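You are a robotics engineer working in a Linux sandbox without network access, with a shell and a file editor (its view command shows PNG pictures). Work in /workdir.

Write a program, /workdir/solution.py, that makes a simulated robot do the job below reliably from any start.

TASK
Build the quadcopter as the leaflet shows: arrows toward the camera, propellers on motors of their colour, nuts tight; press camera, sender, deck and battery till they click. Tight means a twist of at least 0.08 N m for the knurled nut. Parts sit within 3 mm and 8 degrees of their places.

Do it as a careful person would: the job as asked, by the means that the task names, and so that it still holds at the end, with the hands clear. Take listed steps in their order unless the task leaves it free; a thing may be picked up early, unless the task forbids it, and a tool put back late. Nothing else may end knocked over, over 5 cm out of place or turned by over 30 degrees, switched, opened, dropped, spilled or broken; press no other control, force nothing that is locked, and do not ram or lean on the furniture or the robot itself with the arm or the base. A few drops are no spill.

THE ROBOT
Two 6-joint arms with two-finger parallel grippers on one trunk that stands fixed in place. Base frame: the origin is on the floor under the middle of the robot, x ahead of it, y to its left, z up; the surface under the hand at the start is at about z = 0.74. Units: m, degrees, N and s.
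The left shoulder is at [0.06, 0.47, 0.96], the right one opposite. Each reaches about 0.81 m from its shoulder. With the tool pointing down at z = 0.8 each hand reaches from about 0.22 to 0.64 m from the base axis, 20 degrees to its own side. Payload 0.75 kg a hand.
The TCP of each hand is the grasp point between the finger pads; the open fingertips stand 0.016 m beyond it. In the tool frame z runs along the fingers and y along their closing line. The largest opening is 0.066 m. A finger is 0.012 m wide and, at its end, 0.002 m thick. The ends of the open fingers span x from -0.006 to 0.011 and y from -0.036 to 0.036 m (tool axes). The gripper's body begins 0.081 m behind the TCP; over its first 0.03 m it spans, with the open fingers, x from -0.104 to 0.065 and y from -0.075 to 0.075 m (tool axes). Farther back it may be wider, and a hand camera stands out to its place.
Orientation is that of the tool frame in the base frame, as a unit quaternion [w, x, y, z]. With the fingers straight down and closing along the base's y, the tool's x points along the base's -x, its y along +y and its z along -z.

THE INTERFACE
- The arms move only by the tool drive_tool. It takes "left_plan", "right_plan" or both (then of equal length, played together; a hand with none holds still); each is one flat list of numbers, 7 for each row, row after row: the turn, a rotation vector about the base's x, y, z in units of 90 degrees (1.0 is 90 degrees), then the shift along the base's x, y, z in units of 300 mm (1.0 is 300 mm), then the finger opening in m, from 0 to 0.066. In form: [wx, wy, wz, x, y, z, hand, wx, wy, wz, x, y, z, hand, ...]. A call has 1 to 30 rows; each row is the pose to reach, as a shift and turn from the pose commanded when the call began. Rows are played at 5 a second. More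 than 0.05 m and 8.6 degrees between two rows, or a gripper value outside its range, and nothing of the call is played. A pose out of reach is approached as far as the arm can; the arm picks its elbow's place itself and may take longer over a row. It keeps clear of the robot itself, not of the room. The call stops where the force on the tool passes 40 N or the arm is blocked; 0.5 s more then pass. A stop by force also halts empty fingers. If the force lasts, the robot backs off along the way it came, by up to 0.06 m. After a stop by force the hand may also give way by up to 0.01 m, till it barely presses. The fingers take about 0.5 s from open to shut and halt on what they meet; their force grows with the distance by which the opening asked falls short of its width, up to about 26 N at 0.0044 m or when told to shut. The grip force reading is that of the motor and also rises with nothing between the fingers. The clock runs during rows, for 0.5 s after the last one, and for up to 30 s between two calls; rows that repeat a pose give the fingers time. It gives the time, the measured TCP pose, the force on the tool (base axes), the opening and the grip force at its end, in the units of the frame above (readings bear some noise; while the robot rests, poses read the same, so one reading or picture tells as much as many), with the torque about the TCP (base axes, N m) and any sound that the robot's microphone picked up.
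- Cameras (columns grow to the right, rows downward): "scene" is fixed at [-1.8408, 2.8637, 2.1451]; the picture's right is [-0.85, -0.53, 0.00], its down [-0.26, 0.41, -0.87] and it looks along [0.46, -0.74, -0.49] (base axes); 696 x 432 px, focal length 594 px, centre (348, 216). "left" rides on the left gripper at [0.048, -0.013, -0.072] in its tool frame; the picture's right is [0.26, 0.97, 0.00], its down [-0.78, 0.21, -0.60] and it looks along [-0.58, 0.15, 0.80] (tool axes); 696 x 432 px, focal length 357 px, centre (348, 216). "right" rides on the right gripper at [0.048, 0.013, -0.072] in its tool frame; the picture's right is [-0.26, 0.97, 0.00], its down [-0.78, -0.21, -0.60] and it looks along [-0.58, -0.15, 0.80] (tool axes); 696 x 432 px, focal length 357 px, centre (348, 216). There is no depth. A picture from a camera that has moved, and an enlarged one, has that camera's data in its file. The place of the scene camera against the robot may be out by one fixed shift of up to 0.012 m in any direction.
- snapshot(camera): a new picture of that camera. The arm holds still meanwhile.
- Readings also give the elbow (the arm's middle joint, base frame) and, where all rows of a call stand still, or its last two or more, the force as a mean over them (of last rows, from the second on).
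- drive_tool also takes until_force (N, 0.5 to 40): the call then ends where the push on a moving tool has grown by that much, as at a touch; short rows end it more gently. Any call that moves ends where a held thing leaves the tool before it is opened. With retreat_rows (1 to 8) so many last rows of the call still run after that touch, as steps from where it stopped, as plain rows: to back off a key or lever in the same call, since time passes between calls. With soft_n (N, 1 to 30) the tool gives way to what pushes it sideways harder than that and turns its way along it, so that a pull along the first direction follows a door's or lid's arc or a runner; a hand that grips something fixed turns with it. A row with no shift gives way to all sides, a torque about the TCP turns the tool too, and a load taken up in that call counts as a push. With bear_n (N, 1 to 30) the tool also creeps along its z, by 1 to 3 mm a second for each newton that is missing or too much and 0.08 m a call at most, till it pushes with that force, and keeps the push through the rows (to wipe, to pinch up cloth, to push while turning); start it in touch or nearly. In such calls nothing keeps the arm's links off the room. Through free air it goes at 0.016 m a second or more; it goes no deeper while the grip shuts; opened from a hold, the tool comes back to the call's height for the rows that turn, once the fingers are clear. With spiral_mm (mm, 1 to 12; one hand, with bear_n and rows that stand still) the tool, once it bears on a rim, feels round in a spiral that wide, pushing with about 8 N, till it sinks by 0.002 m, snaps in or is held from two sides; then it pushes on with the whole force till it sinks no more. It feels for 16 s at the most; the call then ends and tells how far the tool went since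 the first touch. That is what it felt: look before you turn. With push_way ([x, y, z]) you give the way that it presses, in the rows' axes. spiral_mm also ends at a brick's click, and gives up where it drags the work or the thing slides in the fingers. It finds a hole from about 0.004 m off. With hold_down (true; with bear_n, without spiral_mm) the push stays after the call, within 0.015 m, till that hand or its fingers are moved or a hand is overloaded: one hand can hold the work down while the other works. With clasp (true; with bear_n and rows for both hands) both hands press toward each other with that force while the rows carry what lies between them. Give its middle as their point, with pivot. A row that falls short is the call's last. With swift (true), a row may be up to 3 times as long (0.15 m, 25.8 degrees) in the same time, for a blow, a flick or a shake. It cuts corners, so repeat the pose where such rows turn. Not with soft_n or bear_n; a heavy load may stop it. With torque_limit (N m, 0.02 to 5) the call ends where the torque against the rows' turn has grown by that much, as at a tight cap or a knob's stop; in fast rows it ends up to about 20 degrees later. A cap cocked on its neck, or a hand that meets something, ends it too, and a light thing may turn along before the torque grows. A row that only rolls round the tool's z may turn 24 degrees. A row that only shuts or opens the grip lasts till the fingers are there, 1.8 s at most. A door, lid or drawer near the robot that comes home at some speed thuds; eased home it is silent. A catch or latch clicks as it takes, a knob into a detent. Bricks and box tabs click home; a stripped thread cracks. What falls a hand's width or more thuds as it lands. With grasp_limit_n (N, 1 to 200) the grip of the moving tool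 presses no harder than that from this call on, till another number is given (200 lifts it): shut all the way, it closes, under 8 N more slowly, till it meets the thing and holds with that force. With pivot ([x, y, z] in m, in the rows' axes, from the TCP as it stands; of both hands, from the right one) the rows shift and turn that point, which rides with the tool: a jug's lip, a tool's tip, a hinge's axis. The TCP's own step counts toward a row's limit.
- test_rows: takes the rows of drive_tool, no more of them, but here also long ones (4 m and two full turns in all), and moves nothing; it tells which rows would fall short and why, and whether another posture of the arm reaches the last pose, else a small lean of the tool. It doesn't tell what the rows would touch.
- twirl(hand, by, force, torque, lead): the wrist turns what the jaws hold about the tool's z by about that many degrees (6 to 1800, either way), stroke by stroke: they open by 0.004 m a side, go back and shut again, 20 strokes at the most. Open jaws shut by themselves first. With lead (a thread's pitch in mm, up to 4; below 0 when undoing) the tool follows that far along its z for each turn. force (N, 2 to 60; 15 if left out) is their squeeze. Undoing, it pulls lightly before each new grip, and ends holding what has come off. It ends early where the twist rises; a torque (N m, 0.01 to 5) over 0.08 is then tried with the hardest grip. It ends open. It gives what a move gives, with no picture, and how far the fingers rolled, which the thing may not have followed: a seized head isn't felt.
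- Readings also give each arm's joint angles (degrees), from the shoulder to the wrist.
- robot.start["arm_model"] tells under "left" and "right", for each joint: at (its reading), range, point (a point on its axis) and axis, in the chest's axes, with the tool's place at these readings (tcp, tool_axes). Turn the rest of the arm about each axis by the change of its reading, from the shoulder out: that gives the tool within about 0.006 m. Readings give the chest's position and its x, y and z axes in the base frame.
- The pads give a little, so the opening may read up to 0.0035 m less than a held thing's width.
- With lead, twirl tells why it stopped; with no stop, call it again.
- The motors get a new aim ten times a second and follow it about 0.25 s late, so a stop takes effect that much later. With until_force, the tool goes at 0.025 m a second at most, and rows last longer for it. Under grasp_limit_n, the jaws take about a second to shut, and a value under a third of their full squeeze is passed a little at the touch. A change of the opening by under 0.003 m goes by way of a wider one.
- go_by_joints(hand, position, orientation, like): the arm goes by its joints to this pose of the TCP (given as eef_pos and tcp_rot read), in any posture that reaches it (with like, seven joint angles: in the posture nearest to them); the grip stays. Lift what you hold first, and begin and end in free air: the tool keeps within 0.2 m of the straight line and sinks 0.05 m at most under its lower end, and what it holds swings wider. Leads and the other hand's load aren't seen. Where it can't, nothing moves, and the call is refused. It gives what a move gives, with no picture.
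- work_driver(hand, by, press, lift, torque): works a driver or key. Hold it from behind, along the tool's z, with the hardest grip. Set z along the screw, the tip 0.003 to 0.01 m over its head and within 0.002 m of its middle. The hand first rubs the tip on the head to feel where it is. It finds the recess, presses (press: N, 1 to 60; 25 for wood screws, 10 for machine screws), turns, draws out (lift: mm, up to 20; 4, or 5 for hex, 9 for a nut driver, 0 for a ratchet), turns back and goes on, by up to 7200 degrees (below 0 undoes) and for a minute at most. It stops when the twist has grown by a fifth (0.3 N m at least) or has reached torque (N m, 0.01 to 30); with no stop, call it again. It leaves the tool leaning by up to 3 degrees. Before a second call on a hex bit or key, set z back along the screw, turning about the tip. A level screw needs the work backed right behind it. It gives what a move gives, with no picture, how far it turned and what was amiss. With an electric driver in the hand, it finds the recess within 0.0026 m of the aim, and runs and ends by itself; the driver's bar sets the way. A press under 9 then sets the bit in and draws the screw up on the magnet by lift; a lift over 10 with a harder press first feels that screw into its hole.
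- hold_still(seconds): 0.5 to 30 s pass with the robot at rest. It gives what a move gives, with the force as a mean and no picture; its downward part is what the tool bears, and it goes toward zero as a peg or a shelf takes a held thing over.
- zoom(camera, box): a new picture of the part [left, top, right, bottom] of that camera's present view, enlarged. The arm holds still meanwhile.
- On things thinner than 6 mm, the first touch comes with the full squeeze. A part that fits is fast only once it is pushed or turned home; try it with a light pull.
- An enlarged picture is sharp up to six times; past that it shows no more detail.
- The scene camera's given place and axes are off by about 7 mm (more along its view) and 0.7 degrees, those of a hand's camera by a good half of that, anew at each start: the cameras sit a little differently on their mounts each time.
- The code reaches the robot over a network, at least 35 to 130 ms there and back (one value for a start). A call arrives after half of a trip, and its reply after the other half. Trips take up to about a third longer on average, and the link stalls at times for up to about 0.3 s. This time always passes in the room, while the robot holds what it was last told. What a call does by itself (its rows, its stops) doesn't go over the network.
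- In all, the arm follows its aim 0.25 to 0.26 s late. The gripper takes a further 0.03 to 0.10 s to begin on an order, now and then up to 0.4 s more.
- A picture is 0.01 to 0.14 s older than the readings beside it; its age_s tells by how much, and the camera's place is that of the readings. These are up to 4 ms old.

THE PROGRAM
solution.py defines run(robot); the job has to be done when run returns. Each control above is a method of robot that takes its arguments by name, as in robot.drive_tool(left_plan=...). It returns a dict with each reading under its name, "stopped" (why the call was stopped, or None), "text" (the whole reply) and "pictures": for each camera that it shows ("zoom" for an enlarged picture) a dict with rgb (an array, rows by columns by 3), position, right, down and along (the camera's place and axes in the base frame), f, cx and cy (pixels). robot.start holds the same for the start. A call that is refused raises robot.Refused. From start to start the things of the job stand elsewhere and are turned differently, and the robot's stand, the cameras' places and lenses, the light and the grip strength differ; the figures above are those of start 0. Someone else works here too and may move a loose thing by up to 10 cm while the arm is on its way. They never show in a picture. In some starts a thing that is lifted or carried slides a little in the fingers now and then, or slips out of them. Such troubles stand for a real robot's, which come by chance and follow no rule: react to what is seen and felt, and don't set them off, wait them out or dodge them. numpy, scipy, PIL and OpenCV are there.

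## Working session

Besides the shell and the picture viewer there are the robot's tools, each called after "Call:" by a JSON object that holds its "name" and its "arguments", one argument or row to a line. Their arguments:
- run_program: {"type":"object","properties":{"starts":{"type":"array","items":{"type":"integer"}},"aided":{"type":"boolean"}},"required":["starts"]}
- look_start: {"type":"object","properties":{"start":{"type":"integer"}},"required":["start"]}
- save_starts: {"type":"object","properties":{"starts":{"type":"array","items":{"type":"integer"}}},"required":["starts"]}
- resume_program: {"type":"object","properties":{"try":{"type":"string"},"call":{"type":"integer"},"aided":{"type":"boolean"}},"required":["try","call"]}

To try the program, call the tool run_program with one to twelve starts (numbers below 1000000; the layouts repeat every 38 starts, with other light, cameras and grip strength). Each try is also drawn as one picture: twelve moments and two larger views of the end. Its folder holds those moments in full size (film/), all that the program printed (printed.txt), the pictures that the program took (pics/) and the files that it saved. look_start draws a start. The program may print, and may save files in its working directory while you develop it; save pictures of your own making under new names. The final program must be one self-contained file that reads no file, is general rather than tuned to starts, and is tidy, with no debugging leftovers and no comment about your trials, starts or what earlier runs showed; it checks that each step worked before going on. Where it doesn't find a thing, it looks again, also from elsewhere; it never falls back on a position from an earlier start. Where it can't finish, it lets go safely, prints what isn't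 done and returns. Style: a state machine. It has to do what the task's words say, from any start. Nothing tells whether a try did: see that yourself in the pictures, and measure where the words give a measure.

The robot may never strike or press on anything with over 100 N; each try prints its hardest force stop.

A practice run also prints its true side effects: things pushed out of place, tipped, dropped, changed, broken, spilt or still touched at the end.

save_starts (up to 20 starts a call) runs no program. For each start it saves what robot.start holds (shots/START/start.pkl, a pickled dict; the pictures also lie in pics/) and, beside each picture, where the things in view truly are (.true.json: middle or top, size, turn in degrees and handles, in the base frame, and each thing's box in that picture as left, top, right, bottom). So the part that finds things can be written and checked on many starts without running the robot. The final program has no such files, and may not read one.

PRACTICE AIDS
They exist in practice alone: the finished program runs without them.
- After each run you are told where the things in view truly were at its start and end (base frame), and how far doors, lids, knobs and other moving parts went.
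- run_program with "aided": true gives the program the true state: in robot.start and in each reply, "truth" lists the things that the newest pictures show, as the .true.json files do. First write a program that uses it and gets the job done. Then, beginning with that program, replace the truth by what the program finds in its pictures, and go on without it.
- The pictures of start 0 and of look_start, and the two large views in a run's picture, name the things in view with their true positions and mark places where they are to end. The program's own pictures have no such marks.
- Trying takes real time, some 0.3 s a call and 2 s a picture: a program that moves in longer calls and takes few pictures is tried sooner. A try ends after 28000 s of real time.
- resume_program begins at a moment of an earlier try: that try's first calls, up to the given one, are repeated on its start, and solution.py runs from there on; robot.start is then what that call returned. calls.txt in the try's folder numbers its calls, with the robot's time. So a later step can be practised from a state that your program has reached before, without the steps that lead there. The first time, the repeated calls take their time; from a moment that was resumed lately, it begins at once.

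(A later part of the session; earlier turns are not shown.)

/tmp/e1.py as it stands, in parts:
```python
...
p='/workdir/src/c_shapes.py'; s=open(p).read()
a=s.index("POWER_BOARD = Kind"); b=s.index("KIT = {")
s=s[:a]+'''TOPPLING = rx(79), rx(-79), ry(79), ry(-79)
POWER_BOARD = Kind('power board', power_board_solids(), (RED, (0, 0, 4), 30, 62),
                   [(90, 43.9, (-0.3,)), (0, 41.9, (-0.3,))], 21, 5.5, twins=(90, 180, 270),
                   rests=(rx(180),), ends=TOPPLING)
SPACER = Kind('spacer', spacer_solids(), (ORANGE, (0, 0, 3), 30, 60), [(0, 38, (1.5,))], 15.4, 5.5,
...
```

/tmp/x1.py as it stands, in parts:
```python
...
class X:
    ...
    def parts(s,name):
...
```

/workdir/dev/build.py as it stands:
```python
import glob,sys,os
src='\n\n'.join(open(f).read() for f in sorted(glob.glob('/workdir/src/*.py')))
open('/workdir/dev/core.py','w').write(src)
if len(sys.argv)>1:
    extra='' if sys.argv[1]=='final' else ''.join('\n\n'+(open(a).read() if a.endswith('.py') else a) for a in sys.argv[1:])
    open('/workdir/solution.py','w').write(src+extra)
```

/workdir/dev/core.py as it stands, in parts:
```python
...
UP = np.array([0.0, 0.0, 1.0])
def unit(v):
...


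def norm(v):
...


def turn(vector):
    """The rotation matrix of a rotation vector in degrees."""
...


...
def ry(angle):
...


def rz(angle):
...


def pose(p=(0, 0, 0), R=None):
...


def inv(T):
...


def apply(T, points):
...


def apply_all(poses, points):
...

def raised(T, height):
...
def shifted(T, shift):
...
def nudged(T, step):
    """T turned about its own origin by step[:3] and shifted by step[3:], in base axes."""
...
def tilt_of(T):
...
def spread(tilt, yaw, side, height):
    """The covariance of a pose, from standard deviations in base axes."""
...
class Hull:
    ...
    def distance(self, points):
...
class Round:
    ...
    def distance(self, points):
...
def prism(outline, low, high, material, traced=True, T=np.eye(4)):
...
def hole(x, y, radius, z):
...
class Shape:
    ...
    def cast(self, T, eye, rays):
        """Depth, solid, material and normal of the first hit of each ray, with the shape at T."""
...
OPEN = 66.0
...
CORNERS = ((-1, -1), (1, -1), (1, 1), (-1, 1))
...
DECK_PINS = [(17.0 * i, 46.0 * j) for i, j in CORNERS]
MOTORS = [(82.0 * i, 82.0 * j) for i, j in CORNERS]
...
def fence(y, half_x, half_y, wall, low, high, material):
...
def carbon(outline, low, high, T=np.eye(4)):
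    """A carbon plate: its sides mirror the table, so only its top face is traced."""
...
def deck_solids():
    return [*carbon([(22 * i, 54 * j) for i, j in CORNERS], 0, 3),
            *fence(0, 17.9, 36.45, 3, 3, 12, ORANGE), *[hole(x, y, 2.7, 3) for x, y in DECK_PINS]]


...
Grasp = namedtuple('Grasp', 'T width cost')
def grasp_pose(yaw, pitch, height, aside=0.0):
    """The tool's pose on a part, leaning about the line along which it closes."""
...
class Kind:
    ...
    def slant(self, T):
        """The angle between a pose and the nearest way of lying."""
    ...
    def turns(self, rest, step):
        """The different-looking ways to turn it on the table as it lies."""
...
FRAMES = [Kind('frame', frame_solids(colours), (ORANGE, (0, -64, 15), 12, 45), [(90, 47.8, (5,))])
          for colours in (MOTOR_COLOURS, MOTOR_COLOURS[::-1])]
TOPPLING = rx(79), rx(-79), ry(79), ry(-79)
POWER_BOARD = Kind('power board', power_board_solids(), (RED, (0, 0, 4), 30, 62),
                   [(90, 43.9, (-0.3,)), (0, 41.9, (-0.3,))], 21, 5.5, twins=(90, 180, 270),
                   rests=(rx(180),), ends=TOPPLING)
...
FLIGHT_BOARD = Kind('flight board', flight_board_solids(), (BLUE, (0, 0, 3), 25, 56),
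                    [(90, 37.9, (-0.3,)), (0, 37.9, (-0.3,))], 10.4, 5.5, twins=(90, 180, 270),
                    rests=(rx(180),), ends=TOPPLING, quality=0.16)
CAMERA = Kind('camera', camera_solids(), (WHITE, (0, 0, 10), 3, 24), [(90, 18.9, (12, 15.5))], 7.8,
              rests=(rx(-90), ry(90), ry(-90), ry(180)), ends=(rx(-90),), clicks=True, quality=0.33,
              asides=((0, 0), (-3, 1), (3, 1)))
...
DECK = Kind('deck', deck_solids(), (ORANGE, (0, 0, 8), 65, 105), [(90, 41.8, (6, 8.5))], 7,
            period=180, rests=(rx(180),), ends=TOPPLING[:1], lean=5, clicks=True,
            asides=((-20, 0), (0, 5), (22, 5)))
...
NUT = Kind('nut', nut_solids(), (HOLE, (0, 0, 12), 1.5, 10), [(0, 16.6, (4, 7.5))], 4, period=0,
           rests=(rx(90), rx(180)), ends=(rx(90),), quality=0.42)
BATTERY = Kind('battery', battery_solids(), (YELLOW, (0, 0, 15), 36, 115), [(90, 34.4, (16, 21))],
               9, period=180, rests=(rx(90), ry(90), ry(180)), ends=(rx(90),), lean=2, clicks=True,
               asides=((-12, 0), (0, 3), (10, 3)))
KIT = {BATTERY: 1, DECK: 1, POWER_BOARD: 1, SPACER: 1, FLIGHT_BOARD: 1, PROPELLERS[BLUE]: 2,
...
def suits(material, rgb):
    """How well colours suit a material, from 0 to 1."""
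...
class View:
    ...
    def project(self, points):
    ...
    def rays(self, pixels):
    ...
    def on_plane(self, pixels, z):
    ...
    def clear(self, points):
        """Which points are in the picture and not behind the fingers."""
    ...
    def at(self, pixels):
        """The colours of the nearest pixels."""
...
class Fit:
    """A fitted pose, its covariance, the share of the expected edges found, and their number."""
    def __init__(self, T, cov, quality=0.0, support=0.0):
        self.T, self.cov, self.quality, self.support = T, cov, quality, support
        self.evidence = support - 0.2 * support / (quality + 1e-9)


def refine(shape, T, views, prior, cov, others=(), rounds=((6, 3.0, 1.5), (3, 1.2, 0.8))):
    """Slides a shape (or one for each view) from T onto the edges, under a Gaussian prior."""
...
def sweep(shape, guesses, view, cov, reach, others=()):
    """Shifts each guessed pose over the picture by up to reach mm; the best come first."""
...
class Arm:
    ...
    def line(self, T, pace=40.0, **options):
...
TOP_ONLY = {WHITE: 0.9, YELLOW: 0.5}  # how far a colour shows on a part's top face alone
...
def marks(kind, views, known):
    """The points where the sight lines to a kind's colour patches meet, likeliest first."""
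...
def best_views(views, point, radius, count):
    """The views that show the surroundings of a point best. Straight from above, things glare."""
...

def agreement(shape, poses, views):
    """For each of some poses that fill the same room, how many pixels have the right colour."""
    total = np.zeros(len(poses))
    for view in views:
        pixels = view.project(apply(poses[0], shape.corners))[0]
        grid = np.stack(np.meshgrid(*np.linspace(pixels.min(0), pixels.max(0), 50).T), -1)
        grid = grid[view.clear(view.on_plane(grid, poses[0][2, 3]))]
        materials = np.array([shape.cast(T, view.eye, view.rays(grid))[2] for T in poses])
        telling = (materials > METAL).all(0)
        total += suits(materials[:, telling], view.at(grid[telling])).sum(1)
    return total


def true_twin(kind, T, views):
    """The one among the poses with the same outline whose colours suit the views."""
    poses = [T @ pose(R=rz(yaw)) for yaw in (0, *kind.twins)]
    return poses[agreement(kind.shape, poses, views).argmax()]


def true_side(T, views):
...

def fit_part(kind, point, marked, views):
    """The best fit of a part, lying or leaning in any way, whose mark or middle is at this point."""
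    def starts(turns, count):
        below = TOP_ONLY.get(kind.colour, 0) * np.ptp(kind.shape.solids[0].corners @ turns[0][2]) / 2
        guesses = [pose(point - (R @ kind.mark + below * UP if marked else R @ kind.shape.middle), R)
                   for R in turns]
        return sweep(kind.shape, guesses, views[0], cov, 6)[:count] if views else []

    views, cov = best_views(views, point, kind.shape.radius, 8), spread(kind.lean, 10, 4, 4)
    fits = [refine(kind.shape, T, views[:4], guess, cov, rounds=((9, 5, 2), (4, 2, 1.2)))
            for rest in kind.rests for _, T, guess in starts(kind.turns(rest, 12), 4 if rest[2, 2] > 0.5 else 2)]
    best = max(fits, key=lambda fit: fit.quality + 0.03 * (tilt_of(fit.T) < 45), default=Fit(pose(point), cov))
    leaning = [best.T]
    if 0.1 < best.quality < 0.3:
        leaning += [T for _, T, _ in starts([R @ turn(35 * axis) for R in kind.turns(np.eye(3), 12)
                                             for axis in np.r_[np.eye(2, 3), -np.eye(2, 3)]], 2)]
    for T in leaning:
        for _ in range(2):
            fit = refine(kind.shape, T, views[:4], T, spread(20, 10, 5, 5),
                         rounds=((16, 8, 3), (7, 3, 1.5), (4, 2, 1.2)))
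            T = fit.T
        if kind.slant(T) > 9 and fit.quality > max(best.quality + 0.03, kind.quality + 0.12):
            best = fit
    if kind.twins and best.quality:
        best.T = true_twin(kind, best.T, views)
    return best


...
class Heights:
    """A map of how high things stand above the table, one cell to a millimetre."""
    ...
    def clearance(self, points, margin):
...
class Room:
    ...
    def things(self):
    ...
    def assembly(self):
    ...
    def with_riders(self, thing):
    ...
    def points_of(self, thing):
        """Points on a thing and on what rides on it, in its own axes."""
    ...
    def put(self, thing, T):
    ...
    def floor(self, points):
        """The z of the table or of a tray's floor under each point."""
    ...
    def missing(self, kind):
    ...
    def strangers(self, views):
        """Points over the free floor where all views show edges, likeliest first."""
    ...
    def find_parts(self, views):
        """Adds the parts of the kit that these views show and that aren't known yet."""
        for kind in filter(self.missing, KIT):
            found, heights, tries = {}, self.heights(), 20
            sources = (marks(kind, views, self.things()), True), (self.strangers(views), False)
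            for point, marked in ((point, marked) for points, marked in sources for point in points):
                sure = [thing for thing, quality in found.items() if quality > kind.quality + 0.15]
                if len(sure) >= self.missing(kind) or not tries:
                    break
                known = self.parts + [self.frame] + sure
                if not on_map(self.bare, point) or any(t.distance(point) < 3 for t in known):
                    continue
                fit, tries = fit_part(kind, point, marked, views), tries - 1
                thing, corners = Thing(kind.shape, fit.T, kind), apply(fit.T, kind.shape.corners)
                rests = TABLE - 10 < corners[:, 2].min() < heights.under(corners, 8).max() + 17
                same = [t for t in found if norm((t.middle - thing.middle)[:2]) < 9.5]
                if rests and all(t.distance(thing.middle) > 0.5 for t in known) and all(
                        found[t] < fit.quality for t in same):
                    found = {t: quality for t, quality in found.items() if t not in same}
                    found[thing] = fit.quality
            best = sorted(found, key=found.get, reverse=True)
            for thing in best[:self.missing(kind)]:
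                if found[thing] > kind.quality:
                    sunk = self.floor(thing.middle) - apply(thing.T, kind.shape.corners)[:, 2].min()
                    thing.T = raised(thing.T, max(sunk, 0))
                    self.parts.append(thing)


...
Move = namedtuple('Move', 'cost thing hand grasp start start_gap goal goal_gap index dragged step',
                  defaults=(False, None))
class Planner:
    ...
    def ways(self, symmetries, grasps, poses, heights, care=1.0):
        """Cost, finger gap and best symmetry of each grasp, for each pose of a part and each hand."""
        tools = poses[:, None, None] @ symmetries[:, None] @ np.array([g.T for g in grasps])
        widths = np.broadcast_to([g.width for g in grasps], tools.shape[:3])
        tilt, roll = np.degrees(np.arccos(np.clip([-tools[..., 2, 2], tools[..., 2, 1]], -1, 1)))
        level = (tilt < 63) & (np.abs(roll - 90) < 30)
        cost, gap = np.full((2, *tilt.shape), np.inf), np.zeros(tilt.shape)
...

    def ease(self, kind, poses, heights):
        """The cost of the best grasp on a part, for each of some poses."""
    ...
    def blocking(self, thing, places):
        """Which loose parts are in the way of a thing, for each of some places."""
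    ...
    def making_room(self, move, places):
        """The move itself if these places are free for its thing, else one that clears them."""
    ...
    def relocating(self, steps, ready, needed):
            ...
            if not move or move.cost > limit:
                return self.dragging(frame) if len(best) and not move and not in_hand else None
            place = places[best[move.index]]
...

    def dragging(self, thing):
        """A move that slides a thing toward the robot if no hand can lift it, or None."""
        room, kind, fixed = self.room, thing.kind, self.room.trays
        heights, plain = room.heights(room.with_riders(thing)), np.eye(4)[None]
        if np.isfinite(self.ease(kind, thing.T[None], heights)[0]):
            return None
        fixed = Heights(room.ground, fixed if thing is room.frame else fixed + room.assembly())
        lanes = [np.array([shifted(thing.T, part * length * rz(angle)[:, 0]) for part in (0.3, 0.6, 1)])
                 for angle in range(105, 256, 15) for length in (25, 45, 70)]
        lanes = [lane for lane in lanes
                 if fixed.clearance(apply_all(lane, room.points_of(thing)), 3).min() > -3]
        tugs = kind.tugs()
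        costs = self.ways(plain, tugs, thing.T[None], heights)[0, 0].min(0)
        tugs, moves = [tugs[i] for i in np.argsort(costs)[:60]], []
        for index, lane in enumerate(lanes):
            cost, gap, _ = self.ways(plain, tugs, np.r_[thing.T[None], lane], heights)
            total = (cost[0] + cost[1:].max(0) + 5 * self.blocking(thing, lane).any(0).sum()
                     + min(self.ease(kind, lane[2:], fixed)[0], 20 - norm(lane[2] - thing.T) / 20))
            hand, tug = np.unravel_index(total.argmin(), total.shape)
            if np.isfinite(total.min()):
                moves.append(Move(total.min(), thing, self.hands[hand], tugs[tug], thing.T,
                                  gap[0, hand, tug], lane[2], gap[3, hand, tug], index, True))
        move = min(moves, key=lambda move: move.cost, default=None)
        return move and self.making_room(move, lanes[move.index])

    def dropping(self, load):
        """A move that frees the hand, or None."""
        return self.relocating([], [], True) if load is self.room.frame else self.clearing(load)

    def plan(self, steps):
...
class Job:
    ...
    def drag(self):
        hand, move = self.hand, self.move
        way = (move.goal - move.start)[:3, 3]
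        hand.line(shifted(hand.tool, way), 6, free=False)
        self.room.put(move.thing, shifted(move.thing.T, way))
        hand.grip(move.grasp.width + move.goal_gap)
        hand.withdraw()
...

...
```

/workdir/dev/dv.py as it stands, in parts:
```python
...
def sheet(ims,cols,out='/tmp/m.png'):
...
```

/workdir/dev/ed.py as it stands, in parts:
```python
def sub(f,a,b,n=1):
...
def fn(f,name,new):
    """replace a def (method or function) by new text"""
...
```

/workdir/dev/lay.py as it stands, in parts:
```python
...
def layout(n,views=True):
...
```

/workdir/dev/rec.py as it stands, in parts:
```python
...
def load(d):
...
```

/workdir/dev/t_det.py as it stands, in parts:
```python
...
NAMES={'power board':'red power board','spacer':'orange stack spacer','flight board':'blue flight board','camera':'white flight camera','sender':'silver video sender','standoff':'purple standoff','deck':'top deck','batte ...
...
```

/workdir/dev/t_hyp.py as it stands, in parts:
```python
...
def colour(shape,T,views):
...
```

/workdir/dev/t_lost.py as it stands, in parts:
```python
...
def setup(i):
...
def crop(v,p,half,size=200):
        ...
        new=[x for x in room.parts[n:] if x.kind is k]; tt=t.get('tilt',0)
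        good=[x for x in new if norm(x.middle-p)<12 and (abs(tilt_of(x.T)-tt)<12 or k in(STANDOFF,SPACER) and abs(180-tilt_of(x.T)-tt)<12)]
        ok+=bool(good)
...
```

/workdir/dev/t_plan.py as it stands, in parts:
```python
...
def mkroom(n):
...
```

```bash
cd /workdir/dev; python - <<'E'
from ed import *
fn('c_','tugs','''
    def tugs(self, T):
        """Crooked or far-off grasps that only serve to drag it, however it lies."""
        holds, points = [], apply(T, self.shape.points)
        middle = apply(T, self.shape.middles[0]) - 2 * UP
        for yaw in range(0, 180, 10):
            if self in FRAMES:
                holds += [(apply(T, [x, y, 19]), yaw, 27.8) for x, y in MOTORS]
                continue
            along, across, _ = ((points - middle) @ rz(yaw)).T
            for off in np.ptp(along) * np.array([-0.27, 0, 0.27]):
                cut = across[np.abs(along - off) < 7]
                if len(cut) and 6 < np.ptp(cut) < OPEN - 13:
                    holds.append((middle + rz(yaw) @ [off, cut.min() + np.ptp(cut) / 2, 0], yaw,
                                  round(np.ptp(cut))))
        return [Grasp(inv(T) @ pose(point) @ grasp_pose(yaw + flip, pitch, 0), width,
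                      width / 2 + 3 * norm(point - middle) / self.shape.radius)
                for point, yaw, width in holds for flip in (0, 180) for pitch in range(-45, 46, 5)]
''')
fn('i_','dragging','''
    def dragging(self, thing):
        """A move that slides a thing that no hand can lift toward the robot, and tips it if it
        stands on edge, or None."""
        room, kind, fixed = self.room, thing.kind, self.room.trays
        heights, plain = room.heights(room.with_riders(thing)), np.eye(4)[None]
        if np.isfinite(self.ease(kind, thing.T[None], heights)[0]):
            return None
        fixed = Heights(room.ground, fixed if thing is room.frame else fixed + room.assembly())
        tip = np.r_[38 * unit(np.cross(thing.T[:3, 2], UP)), 0, 0, 0] * (kind.slant(thing.T) > 40)
        lanes = [np.array([nudged(thing.T, part * (tip + np.r_[0, 0, 0, length * rz(angle)[:, 0]]))
                           for part in (0.3, 0.6, 1)])
                 for angle in range(105, 256, 15) for length in (25, 45, 70)]
        lanes = [lane for lane in lanes
                 if fixed.clearance(apply_all(lane, room.points_of(thing)), 3).min() > -3 - 3 * tip.any()]
        tugs = kind.tugs(thing.T)
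        costs = self.ways(plain, tugs, thing.T[None], heights)[0, 0].min(0)
        tugs, moves = [tugs[i] for i in np.argsort(costs)[:60]], []
        for index, lane in enumerate(lanes):
            cost, gap, _ = self.ways(plain, tugs, np.r_[thing.T[None], lane], heights)
            total = (cost[0] + cost[1:].max(0) + 5 * self.blocking(thing, lane).any(0).sum()
                     + min(self.ease(kind, lane[2:], fixed)[0], 20 - norm(lane[2] - thing.T) / 20))
            hand, tug = np.unravel_index(total.argmin(), total.shape)
            if np.isfinite(total.min()):
                moves.append(Move(total.min(), thing, self.hands[hand], tugs[tug], thing.T,
                                  gap[0, hand, tug], lane[2], gap[3, hand, tug], index, True))
        move = min(moves, key=lambda move: move.cost, default=None)
        return move and self.making_room(move, lanes[move.index])
''')
sub('i_',"np.abs(roll - 90) < 30","np.abs(roll - 90) < 40")
sub('k_',"""        way = (move.goal - move.start)[:3, 3]
        hand.line(shifted(hand.tool, way), 6, free=False)
        self.room.put(move.thing, shifted(move.thing.T, way))
""","""        hand.line(move.goal @ inv(move.start) @ hand.tool, 6, free=False)
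        self.room.put(move.thing, move.goal)
""")
E
python build.py; (python t_lp.py 15 22 88 32 > /tmp/a.txt 2>&1; python t_plan.py 29 32 3 16 >> /tmp/a.txt 2>&1) & python t_plan.py 5 10 22 31 33 > /tmp/b.txt 2>&1; wait; cat /tmp/a.txt /tmp/b.txt | head -40
```

```text
15 blue propeller 149 blR41/35 r-31 g13 c16 spot t0|blR0/0 r0 g13 c0 seat 3s
22 green propeller 32 grR33/5 r32 g13 c8 spot t0|grR0/0 r0 g13 c0 seat 3s
88 blue propeller 90 bl~R5/35 r0 g13 c29 spot t54 4s
32 camera 90 ca~R30/30 r0 g13 c33 spot t90|ca~R15/15 r-0 g13 c31 spot t90|FAIL 9s
29 (467,13) [frL15>380,-12] .........[deL2>362,112] [deL39/62>297,437] [de~L10/31>279,505] [deL6/35>516,42] ...[blR20>306,112] .....nuR25 [ba~R35>586,-81] [baR30>292,-28] . 39s
32 (558,35) [frL30>420,84] .........[deL1>432,350] [deL45/56>539,-81] [de~R10/47>516,-120] deR11/30 .[blR0>418,-56] .grR20 [grR0>418,-56] ..[frL0>450,48] ..[nuR25>348,-28] .. 29s
3 (536,-110) [caL5>393,24] [frR5>420,-60] [poL0>404,182] poL15? spL15? [flL10>432,14] .....stL20 [stL20>334,-14] .[deL18/6>544,182] [deL51>351,397] deL54/25 ...grR25 .[frR0>420,-60] .... 29s
16 (553,-43) [baL5/0>446,238] [nuL0>418,42] [frR20>420,-12] ....[seL40>376,70] seR15? ...stL20 [deL1>390,420] [deL45/56>583,-51] [de~R30>522,-86] deR31/10 .[frR0>450,-108] ....[frR0>470,-108] ..nuR25 [baL5>446,0] . 32s
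5 (522,-10) [frR25>440,12] ...caL10? ...[frL5>380,-12] ..deL1! ..[blR15>474,14] .....[nuL5>306,-14] .. 32s
10 (458,-88) [frR0>370,-60] poL10? ..[caL5!>292,-33] .....[stL45>278,-56] .[deL16/3>418,210] [deL48/53>541,-93] [de~R20/26>473,-75] deR31/10 .....[frR0>370,-60] ..nuR20 . 48s
22 (469,-87) [caR1>365,-66] [frR0>370,0] ....[seL46>334,-84] seR5? ....[deL3>334,434] [deL45/56>567,-67] [de~R20/42>517,-117] [deR6/35>502,-154] ....[grR0>362,-98] ...nuR5! [nuR20>334,84] .. 37s
31 (406,-52) [frR0>370,0] ....[seL35/55>404,238] seL5? ...stL20 deL14/0! ...[grR0>362,-98] ..nuR0!! [nuR30>334,-196] .[nuR30>334,84] .. 27s
33 (498,-48) [caL0>351,52] [frR10>360,-12] .............grR25 ...nuR20 . 27s
```

```bash
cd /workdir/dev; python - <<'E'
from ed import *
fn('f_','fit_part','''
def best_fit(fits):
    """The fit with the best share of its edges among those that explain much. Upright is likeliest."""
    most = max(fit.evidence for fit in fits)
    return max((fit for fit in fits if fit.evidence >= most - abs(most) / 2),
               key=lambda fit: fit.quality + 0.03 * (tilt_of(fit.T) < 9))


def fit_part(kind, point, marked, views):
    """The best fit of a part, lying or leaning in any way, whose mark or middle is at this point."""
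    def starts(turns, count):
        below = TOP_ONLY.get(kind.colour, 0) * np.ptp(kind.shape.solids[0].corners @ turns[0][2]) / 2
        guesses = [pose(point - (R @ kind.mark + below * UP if marked else R @ kind.shape.middle), R)
                   for R in turns]
        return sweep(kind.shape, guesses, views[0], cov, 6)[:count] if views else []

    views, cov = best_views(views, point, kind.shape.radius, 8), spread(kind.lean, 10, 4, 4)
    fits = [refine(kind.shape, T, views[:4], guess, cov, rounds=((9, 5, 2), (4, 2, 1.2)))
            for rest in kind.rests for _, T, guess in starts(kind.turns(rest, 12), 4 if rest[2, 2] > 0.5 else 2)]
    best = best_fit(fits or [Fit(pose(point), cov)])
    if best.quality < 0.1:
        return best
    leaning = [best.T]
    if best.quality < 0.3:
        leaning += [T for _, T, _ in starts([R @ turn(35 * axis) for R in kind.turns(np.eye(3), 12)
                                             for axis in np.r_[np.eye(2, 3), -np.eye(2, 3)]], 2)]
    for T in leaning:
        for _ in range(2):
            fit = refine(kind.shape, T, views[:4], T, spread(20, 10, 5, 5),
                         rounds=((16, 8, 3), (7, 3, 1.5), (4, 2, 1.2)))
            T = fit.T
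        if kind.slant(T) > 9 and fit.quality > max(best.quality + 0.03, kind.quality + 0.12):
            best = best_fit([best, fit])
    if kind.twins:
        best.T = true_twin(kind, best.T, views)
    return best
''')
sub('c_',"""    return [*carbon([(22 * i, 54 * j) for i, j in CORNERS], 0, 3),
            *fence(0, 17.9, 36.45, 3, 3, 12, ORANGE), *[hole(x, y, 2.7, 3) for x, y in DECK_PINS]]""",
"""    outline = [(22 * i, 54 * j) for i, j in CORNERS]
    return [*carbon(outline, 0.02, 3), prism(outline, 0, 0.02, DARK), *fence(0, 17.9, 36.45, 3, 3, 12, ORANGE),
            *[hole(x, y, 2.7, z) for x, y in DECK_PINS for z in (0, 3)]]""")
E
python build.py; python - <<'E' 2>&1 | head -40
from lay import *
for n in range(38):
    d=pickle.load(open(f'../cache/room{n}.pkl','rb')); print(n,*[f'{k[:3]}{tilt_of(T):.0f}' for k,T in d['parts'] if tilt_of(T)>7],end=' ; ')
E
```

```text
0 ; 1 dec179 ; 2 dec178 ; 3 dec161 ; 4 dec176 ; 5 ; 6 dec179 ; 7 ; 8 ; 9 ; 10 dec163 sta90 ; 11 ; 12 ; 13 dec143 ; 14 dec179 sta90 ; 15 dec168 ; 16 dec179 ; 17 dec179 fli11 ; 18 dec178 ; 19 dec14 nut14 ; 20 dec178 ; 21 dec159 ; 22 dec177 ; 23 nut12 nut180 ; 24 ; 25 ; 26 dec167 ; 27 dec178 sen90 ; 28 sta90 ; 29 dec178 ; 30 dec176 ; 31 dec14 sen90 ; 32 dec179 ; 33 ; 34 bat40 ; 35 dec175 ; 36 dec174 ; 37 dec179 ; 
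```

```bash
cd /workdir/dev; python - <<'E'
from ed import *
sub('f_',"max(best.quality + 0.03, kind.quality + 0.12)","max(best.quality + 0.08, kind.quality + 0.12)")
E
python build.py; cat > t_det2.py <<'E'
"""re-detect only the parts that were tilted in the cache (or named kinds); report tilts against truth"""
from t_plan import *
from t_det import NAMES
for n in [int(a) for a in sys.argv[1:] if a.isdigit()]:
    room=mkroom(n); names=[a for a in sys.argv[1:] if not a.isdigit()]
    room.parts=[p for p in room.parts if tilt_of(p.T)<7 and not any(a in p.kind.name for a in names)]; k=len(room.parts)
    if k==19: continue
    d=layout(n); room.find_parts(d['V']); out=[]
    for th in room.parts[k:]:
        t=[t.get('tilt',0) for t in d['truth'] if t['name']==NAMES[th.kind.name] and norm(np.array(t['centre'])*1e3-th.middle)<18]
        if not t or abs(t[0]-tilt_of(th.T))>5: out.append(f'{th.kind.name} {tilt_of(th.T):.0f} true {t}')
    if out or len(room.parts)!=19: print(n,len(room.parts),*out,flush=True)
    pickle.dump(dict(ground=room.ground,bare=room.bare,F=d['F'],trays=[t.T for t in room.trays],parts=[(t.kind.name,t.T) for t in room.parts]),open(f'../cache/room{n}.pkl','wb'))
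E
(python t_det2.py deck $(seq 0 2 37) > /tmp/a.txt 2>&1 & python t_det2.py deck $(seq 1 2 37) > /tmp/b.txt 2>&1; wait); cat /tmp/a.txt /tmp/b.txt | head -30
```

```text
34 19 battery 40 true [0]
1 18
23 19 nut 180 true [0]
```

```bash
cd /workdir/dev; python - <<'E' 2>&1 | head -40
from t_plan import *
import core
bf=core.best_fit
def bf2(fits):
    print('   ',*[f't{tilt_of(f.T):.0f} q{f.quality:.2f} e{f.evidence:.0f} |' for f in fits]); return bf(fits)
core.best_fit=bf2; ims=[]
for n,kind in((34,BATTERY),(1,DECK)):
    room=mkroom(n); room.parts=[p for p in room.parts if p.kind is not kind]; d=layout(n); V=d['V']
    from t_det import NAMES
    p=[np.array(t['centre'])*1e3 for t in d['truth'] if t['name']==NAMES[kind.name]][0]
    for m in itertools.islice(marks(kind,V,room.things()),4):
        print(n,(m-p).round()); f=fit_part(kind,m,True,V)
    from t_lost import crop
    ims+=[crop(v,p,80,160) for v in best_views(V,p,kind.shape.radius,4)]
sheet(ims,8)
E
```

```text
34 [6. 1. 1.]
    t1 q0.34 e137 | t1 q0.35 e143 | t1 q0.30 e100 | t2 q0.13 e-67 | t89 q0.13 e-78 | t90 q0.14 e-59 | t84 q0.28 e78 | t96 q0.28 e76 | t179 q0.32 e115 | t179 q0.32 e116 |
34 [-21.   8.  53.]
    t1 q0.22 e9 | t3 q0.12 e-43 | t1 q0.12 e-37 | t2 q0.11 e-45 | t85 q0.18 e-8 | t94 q0.14 e-26 | t93 q0.23 e17 | t86 q0.23 e16 | t179 q0.17 e-15 | t178 q0.11 e-42 |
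    t1 q0.22 e9 | t40 q0.37 e79 |
34 [ 381. -434.    7.]
    t3 q0.04 e-81 | t2 q0.04 e-78 | t1 q0.05 e-70 | t1 q0.05 e-75 | t90 q0.03 e-74 | t90 q0.05 e-69 | t91 q0.03 e-82 | t91 q0.04 e-76 | t177 q0.04 e-81 | t178 q0.05 e-72 |
34 [  160. -1061.     7.]
    t0 q0.02 e-55 | t1 q0.02 e-59 | t1 q0.02 e-60 | t0 q0.01 e-67 | t90 q0.01 e-67 | t89 q0.01 e-68 | t90 q0.03 e-51 | t90 q0.02 e-56 | t180 q0.02 e-56 | t180 q0.02 e-56 |
1 [ 5. -2.  0.]
    t1 q0.28 e238 | t1 q0.27 e201 | t17 q0.20 e-11 | t6 q0.18 e-70 | t160 q0.36 e265 | t160 q0.36 e270 |
```

View /tmp/m.png

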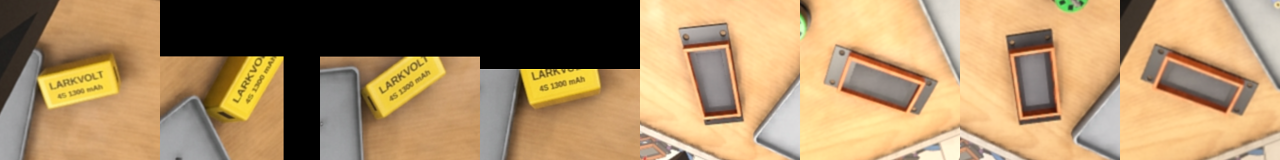

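```bash
cd /workdir/dev; python - <<'E'
from ed import *
fn('f_','agreement','''
def agreement(shape, poses, views):
    """For each of some poses that fill the same room, the share of pixels of the right colour."""
    total, count = np.ones(len(poses)), 1
    for view in views:
        pixels = view.project(apply(poses[0], shape.corners))[0]
        grid = np.stack(np.meshgrid(*np.linspace(pixels.min(0), pixels.max(0), 50).T), -1)
        grid = grid[view.clear(view.on_plane(grid, poses[0][2, 3]))]
        materials = np.array([shape.cast(T, view.eye, view.rays(grid))[2] for T in poses])
        telling = (materials > METAL).all(0)
        total += suits(materials[:, telling], view.at(grid[telling])).sum(1)
        count += telling.sum()
    return total / count
''')
fn('f_','true_twin','''
def true_twin(kind, T, views):
    """The one among the poses with the same outline whose colours suit the views."""
    poses = [T] + [T @ pose(kind.shape.middle, R) @ pose(-kind.shape.middle) for R in kind.twins]
    return poses[(agreement(kind.shape, poses, views) + 0.005 * np.eye(len(poses))[0]).argmax()]
''')
fn('f_','best_fit','')
sub('f_',"""    views, cov = best_views(views, point, kind.shape.radius, 8), spread(kind.lean, 10, 4, 4)
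""","""    def merit(fit):
        if kind.twins and fit.quality > 0.1:
            fit.T = true_twin(kind, fit.T, views)
        fit.merit = (fit.quality * fit.support ** 0.15 * (1.15 if tilt_of(fit.T) < 9 else 1)
                     * agreement(kind.shape, [fit.T], views[:4])[0] ** 2)
        return fit.merit

    views, cov = best_views(views, point, kind.shape.radius, 8), spread(kind.lean, 10, 4, 4)
""")
sub('f_',"best = best_fit(fits or [Fit(pose(point), cov)])","best = max(fits or [Fit(pose(point), cov)], key=merit)")
sub('f_',"""            best = best_fit([best, fit])
    if kind.twins:
        best.T = true_twin(kind, best.T, views)
""","""            best = max(best, fit, key=merit)
""")
sub('d_',"        self.evidence = support - 0.2 * support / (quality + 1e-9)\n","        self.merit = 0.0\n")
sub('c_',"twins=(90, 180, 270)","twins=QUARTERS",2)
sub('c_',"TOPPLING = ","QUARTERS = rz(90), rz(180), rz(270)\nTOPPLING = ")
sub('c_',"lean=2, clicks=True,\n               asides","lean=2, clicks=True,\n               twins=(ry(180),), asides")
sub('h_',"sure = [thing for thing, quality in found.items() if quality > kind.quality + 0.15]","sure = [thing for thing, fit in found.items() if fit.quality > kind.quality + 0.15]")
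sub('h_',"""                if rests and all(t.distance(thing.middle) > 0.5 for t in known) and all(
                        found[t] < fit.quality for t in same):
                    found = {t: quality for t, quality in found.items() if t not in same}
                    found[thing] = fit.quality
            best = sorted(found, key=found.get, reverse=True)
            for thing in best[:self.missing(kind)]:
                if found[thing] > kind.quality:
                    sunk = self.floor(thing.middle) - apply(thing.T, kind.shape.corners)[:, 2].min()
                    thing.T = raised(thing.T, max(sunk, 0))
                    self.parts.append(thing)""","""                if (fit.quality > kind.quality and rests and all(found[t].merit < fit.merit for t in same)
                        and all(t.distance(thing.middle) > 0.5 for t in known)):
                    found = {**{t: found[t] for t in found if t not in same}, thing: fit}
            for thing in sorted(found, key=lambda t: -found[t].merit)[:self.missing(kind)]:
                sunk = self.floor(thing.middle) - apply(thing.T, kind.shape.corners)[:, 2].min()
                thing.T = raised(thing.T, max(sunk, 0))
                self.parts.append(thing)""")
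E
python build.py; python -c "
from core import *
print(POWER_BOARD.shape.middle,FLIGHT_BOARD.shape.middle,BATTERY.shape.middle)"; sed -i 's/k in(STANDOFF,SPACER) and/k in(STANDOFF,SPACER,*PROPELLERS.values()) and/' t_lost.py
(python t_det2.py deck battery 1 34 23 > /tmp/a.txt 2>&1; python t_lost.py 50:101 >> /tmp/a.txt 2>&1) & python t_lost.py 0:50 > /tmp/b.txt 2>&1; wait; cat /tmp/a.txt /tmp/b.txt | head -40
```

```text
[0.    0.    2.825] [0.   0.   2.89] [ 0.    0.   15.05]
23 19 nut 180 true [0]
51 battery tilt 19 away 145 seen 1 -> [(9, 97)] 1s
68 nut tilt 180 away 1 seen 4 -> [(2, 0)] 1s
77 nut tilt 180 away 5 seen 4 -> [(4, 0)] 1s
ok 35 of 38
3 nut tilt 180 away 2 seen 4 -> [(1, 0)] 1s
24 nut tilt 0 away 5 seen 4 -> [] 0s
32 camera tilt 90 away 122 seen 2 -> [(333, 32)] 4s
49 nut tilt 180 away 110 seen 3 -> [(1, 0)] 1s
ok 45 of 49
```

```bash
cd /workdir/dev; python - <<'E'
from ed import *
sub('f_',"""            for rest in kind.rests for _, T, guess in starts(kind.turns(rest, 12), 4 if rest[2, 2] > 0.5 else 2)]""",
"""            for rest in kind.rests if kind is not NUT or rest[2, 2] > -0.5
            for _, T, guess in starts(kind.turns(rest, 12), 4 if rest[2, 2] > 0.5 else 2)]""")
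E
python build.py; python - <<'E' 2>&1 | head -20
from t_lost import *
c,room,V,s=setup(32); k=CAMERA; p=np.array(c['truth'][0]['centre'])*1e3; ims=[]
for m,mk in [(m,True) for m in marks(k,V,room.things())]+[(m,False) for m in room.strangers(V)]:
    f=fit_part(k,m,mk,V); print(mk,(m-p).round(),f'q{f.quality:.2f} s{f.support:.0f} m{f.merit:.2f} t{tilt_of(f.T):.0f}',len(best_views(V,m,20,4)))
    ims.append(crop((best_views(V,m,20,1) or V)[0],m,40,150))
sheet(ims,8)
E
```

```text
True [74. 57.  9.] q0.16 s37 m0.28 t0 2
True [-198.  -40.    9.] q0.14 s61 m0.05 t0 3
True [-269.  193.    9.] q0.60 s14 m0.74 t32 1
True [126. -18.   9.] q0.30 s27 m0.56 t0 1
True [  42. -106.    9.] q0.26 s36 m0.38 t0 1
True [-6. -6.  9.] q0.59 s119 m0.55 t90 2
False [-230.  -51.    1.] q0.04 s18 m0.00 t0 3
```

View /tmp/m.png

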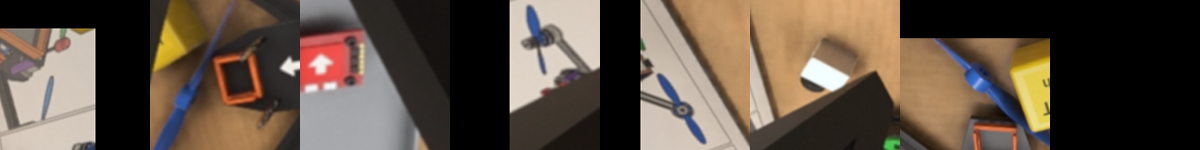

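```bash
cd /workdir/dev; python - <<'E'
from ed import *
sub('f_',"fit.support ** 0.15","fit.support ** 0.2")
sub('h_',"""if (fit.quality > kind.quality and rests and all(found[t].merit < fit.merit for t in same)
""","""if (fit.quality > kind.quality and fit.support > 25 and rests
                        and all(found[t].merit < fit.merit for t in same)
""")
E
python build.py; (python t_lost.py camera deck > /tmp/a.txt 2>&1; python t_det2.py nut camera 23 >> /tmp/a.txt) & python t_lost.py nut > /tmp/b.txt 2>&1; wait; cat /tmp/a.txt /tmp/b.txt | head; python build.py dbg.py harness.py "MODES={14:('bias',1.0)}"; cp -r ../src ../old/src_023
```

```text
ok 11 of 11
3 nut tilt 180 away 2 seen 4 -> [(1, 0)] 1s
24 nut tilt 0 away 5 seen 4 -> [] 0s
49 nut tilt 180 away 110 seen 3 -> [(1, 0)] 1s
68 nut tilt 180 away 1 seen 4 -> [(2, 0)] 1s
77 nut tilt 180 away 5 seen 4 -> [(4, 0)] 1s
ok 16 of 21
```

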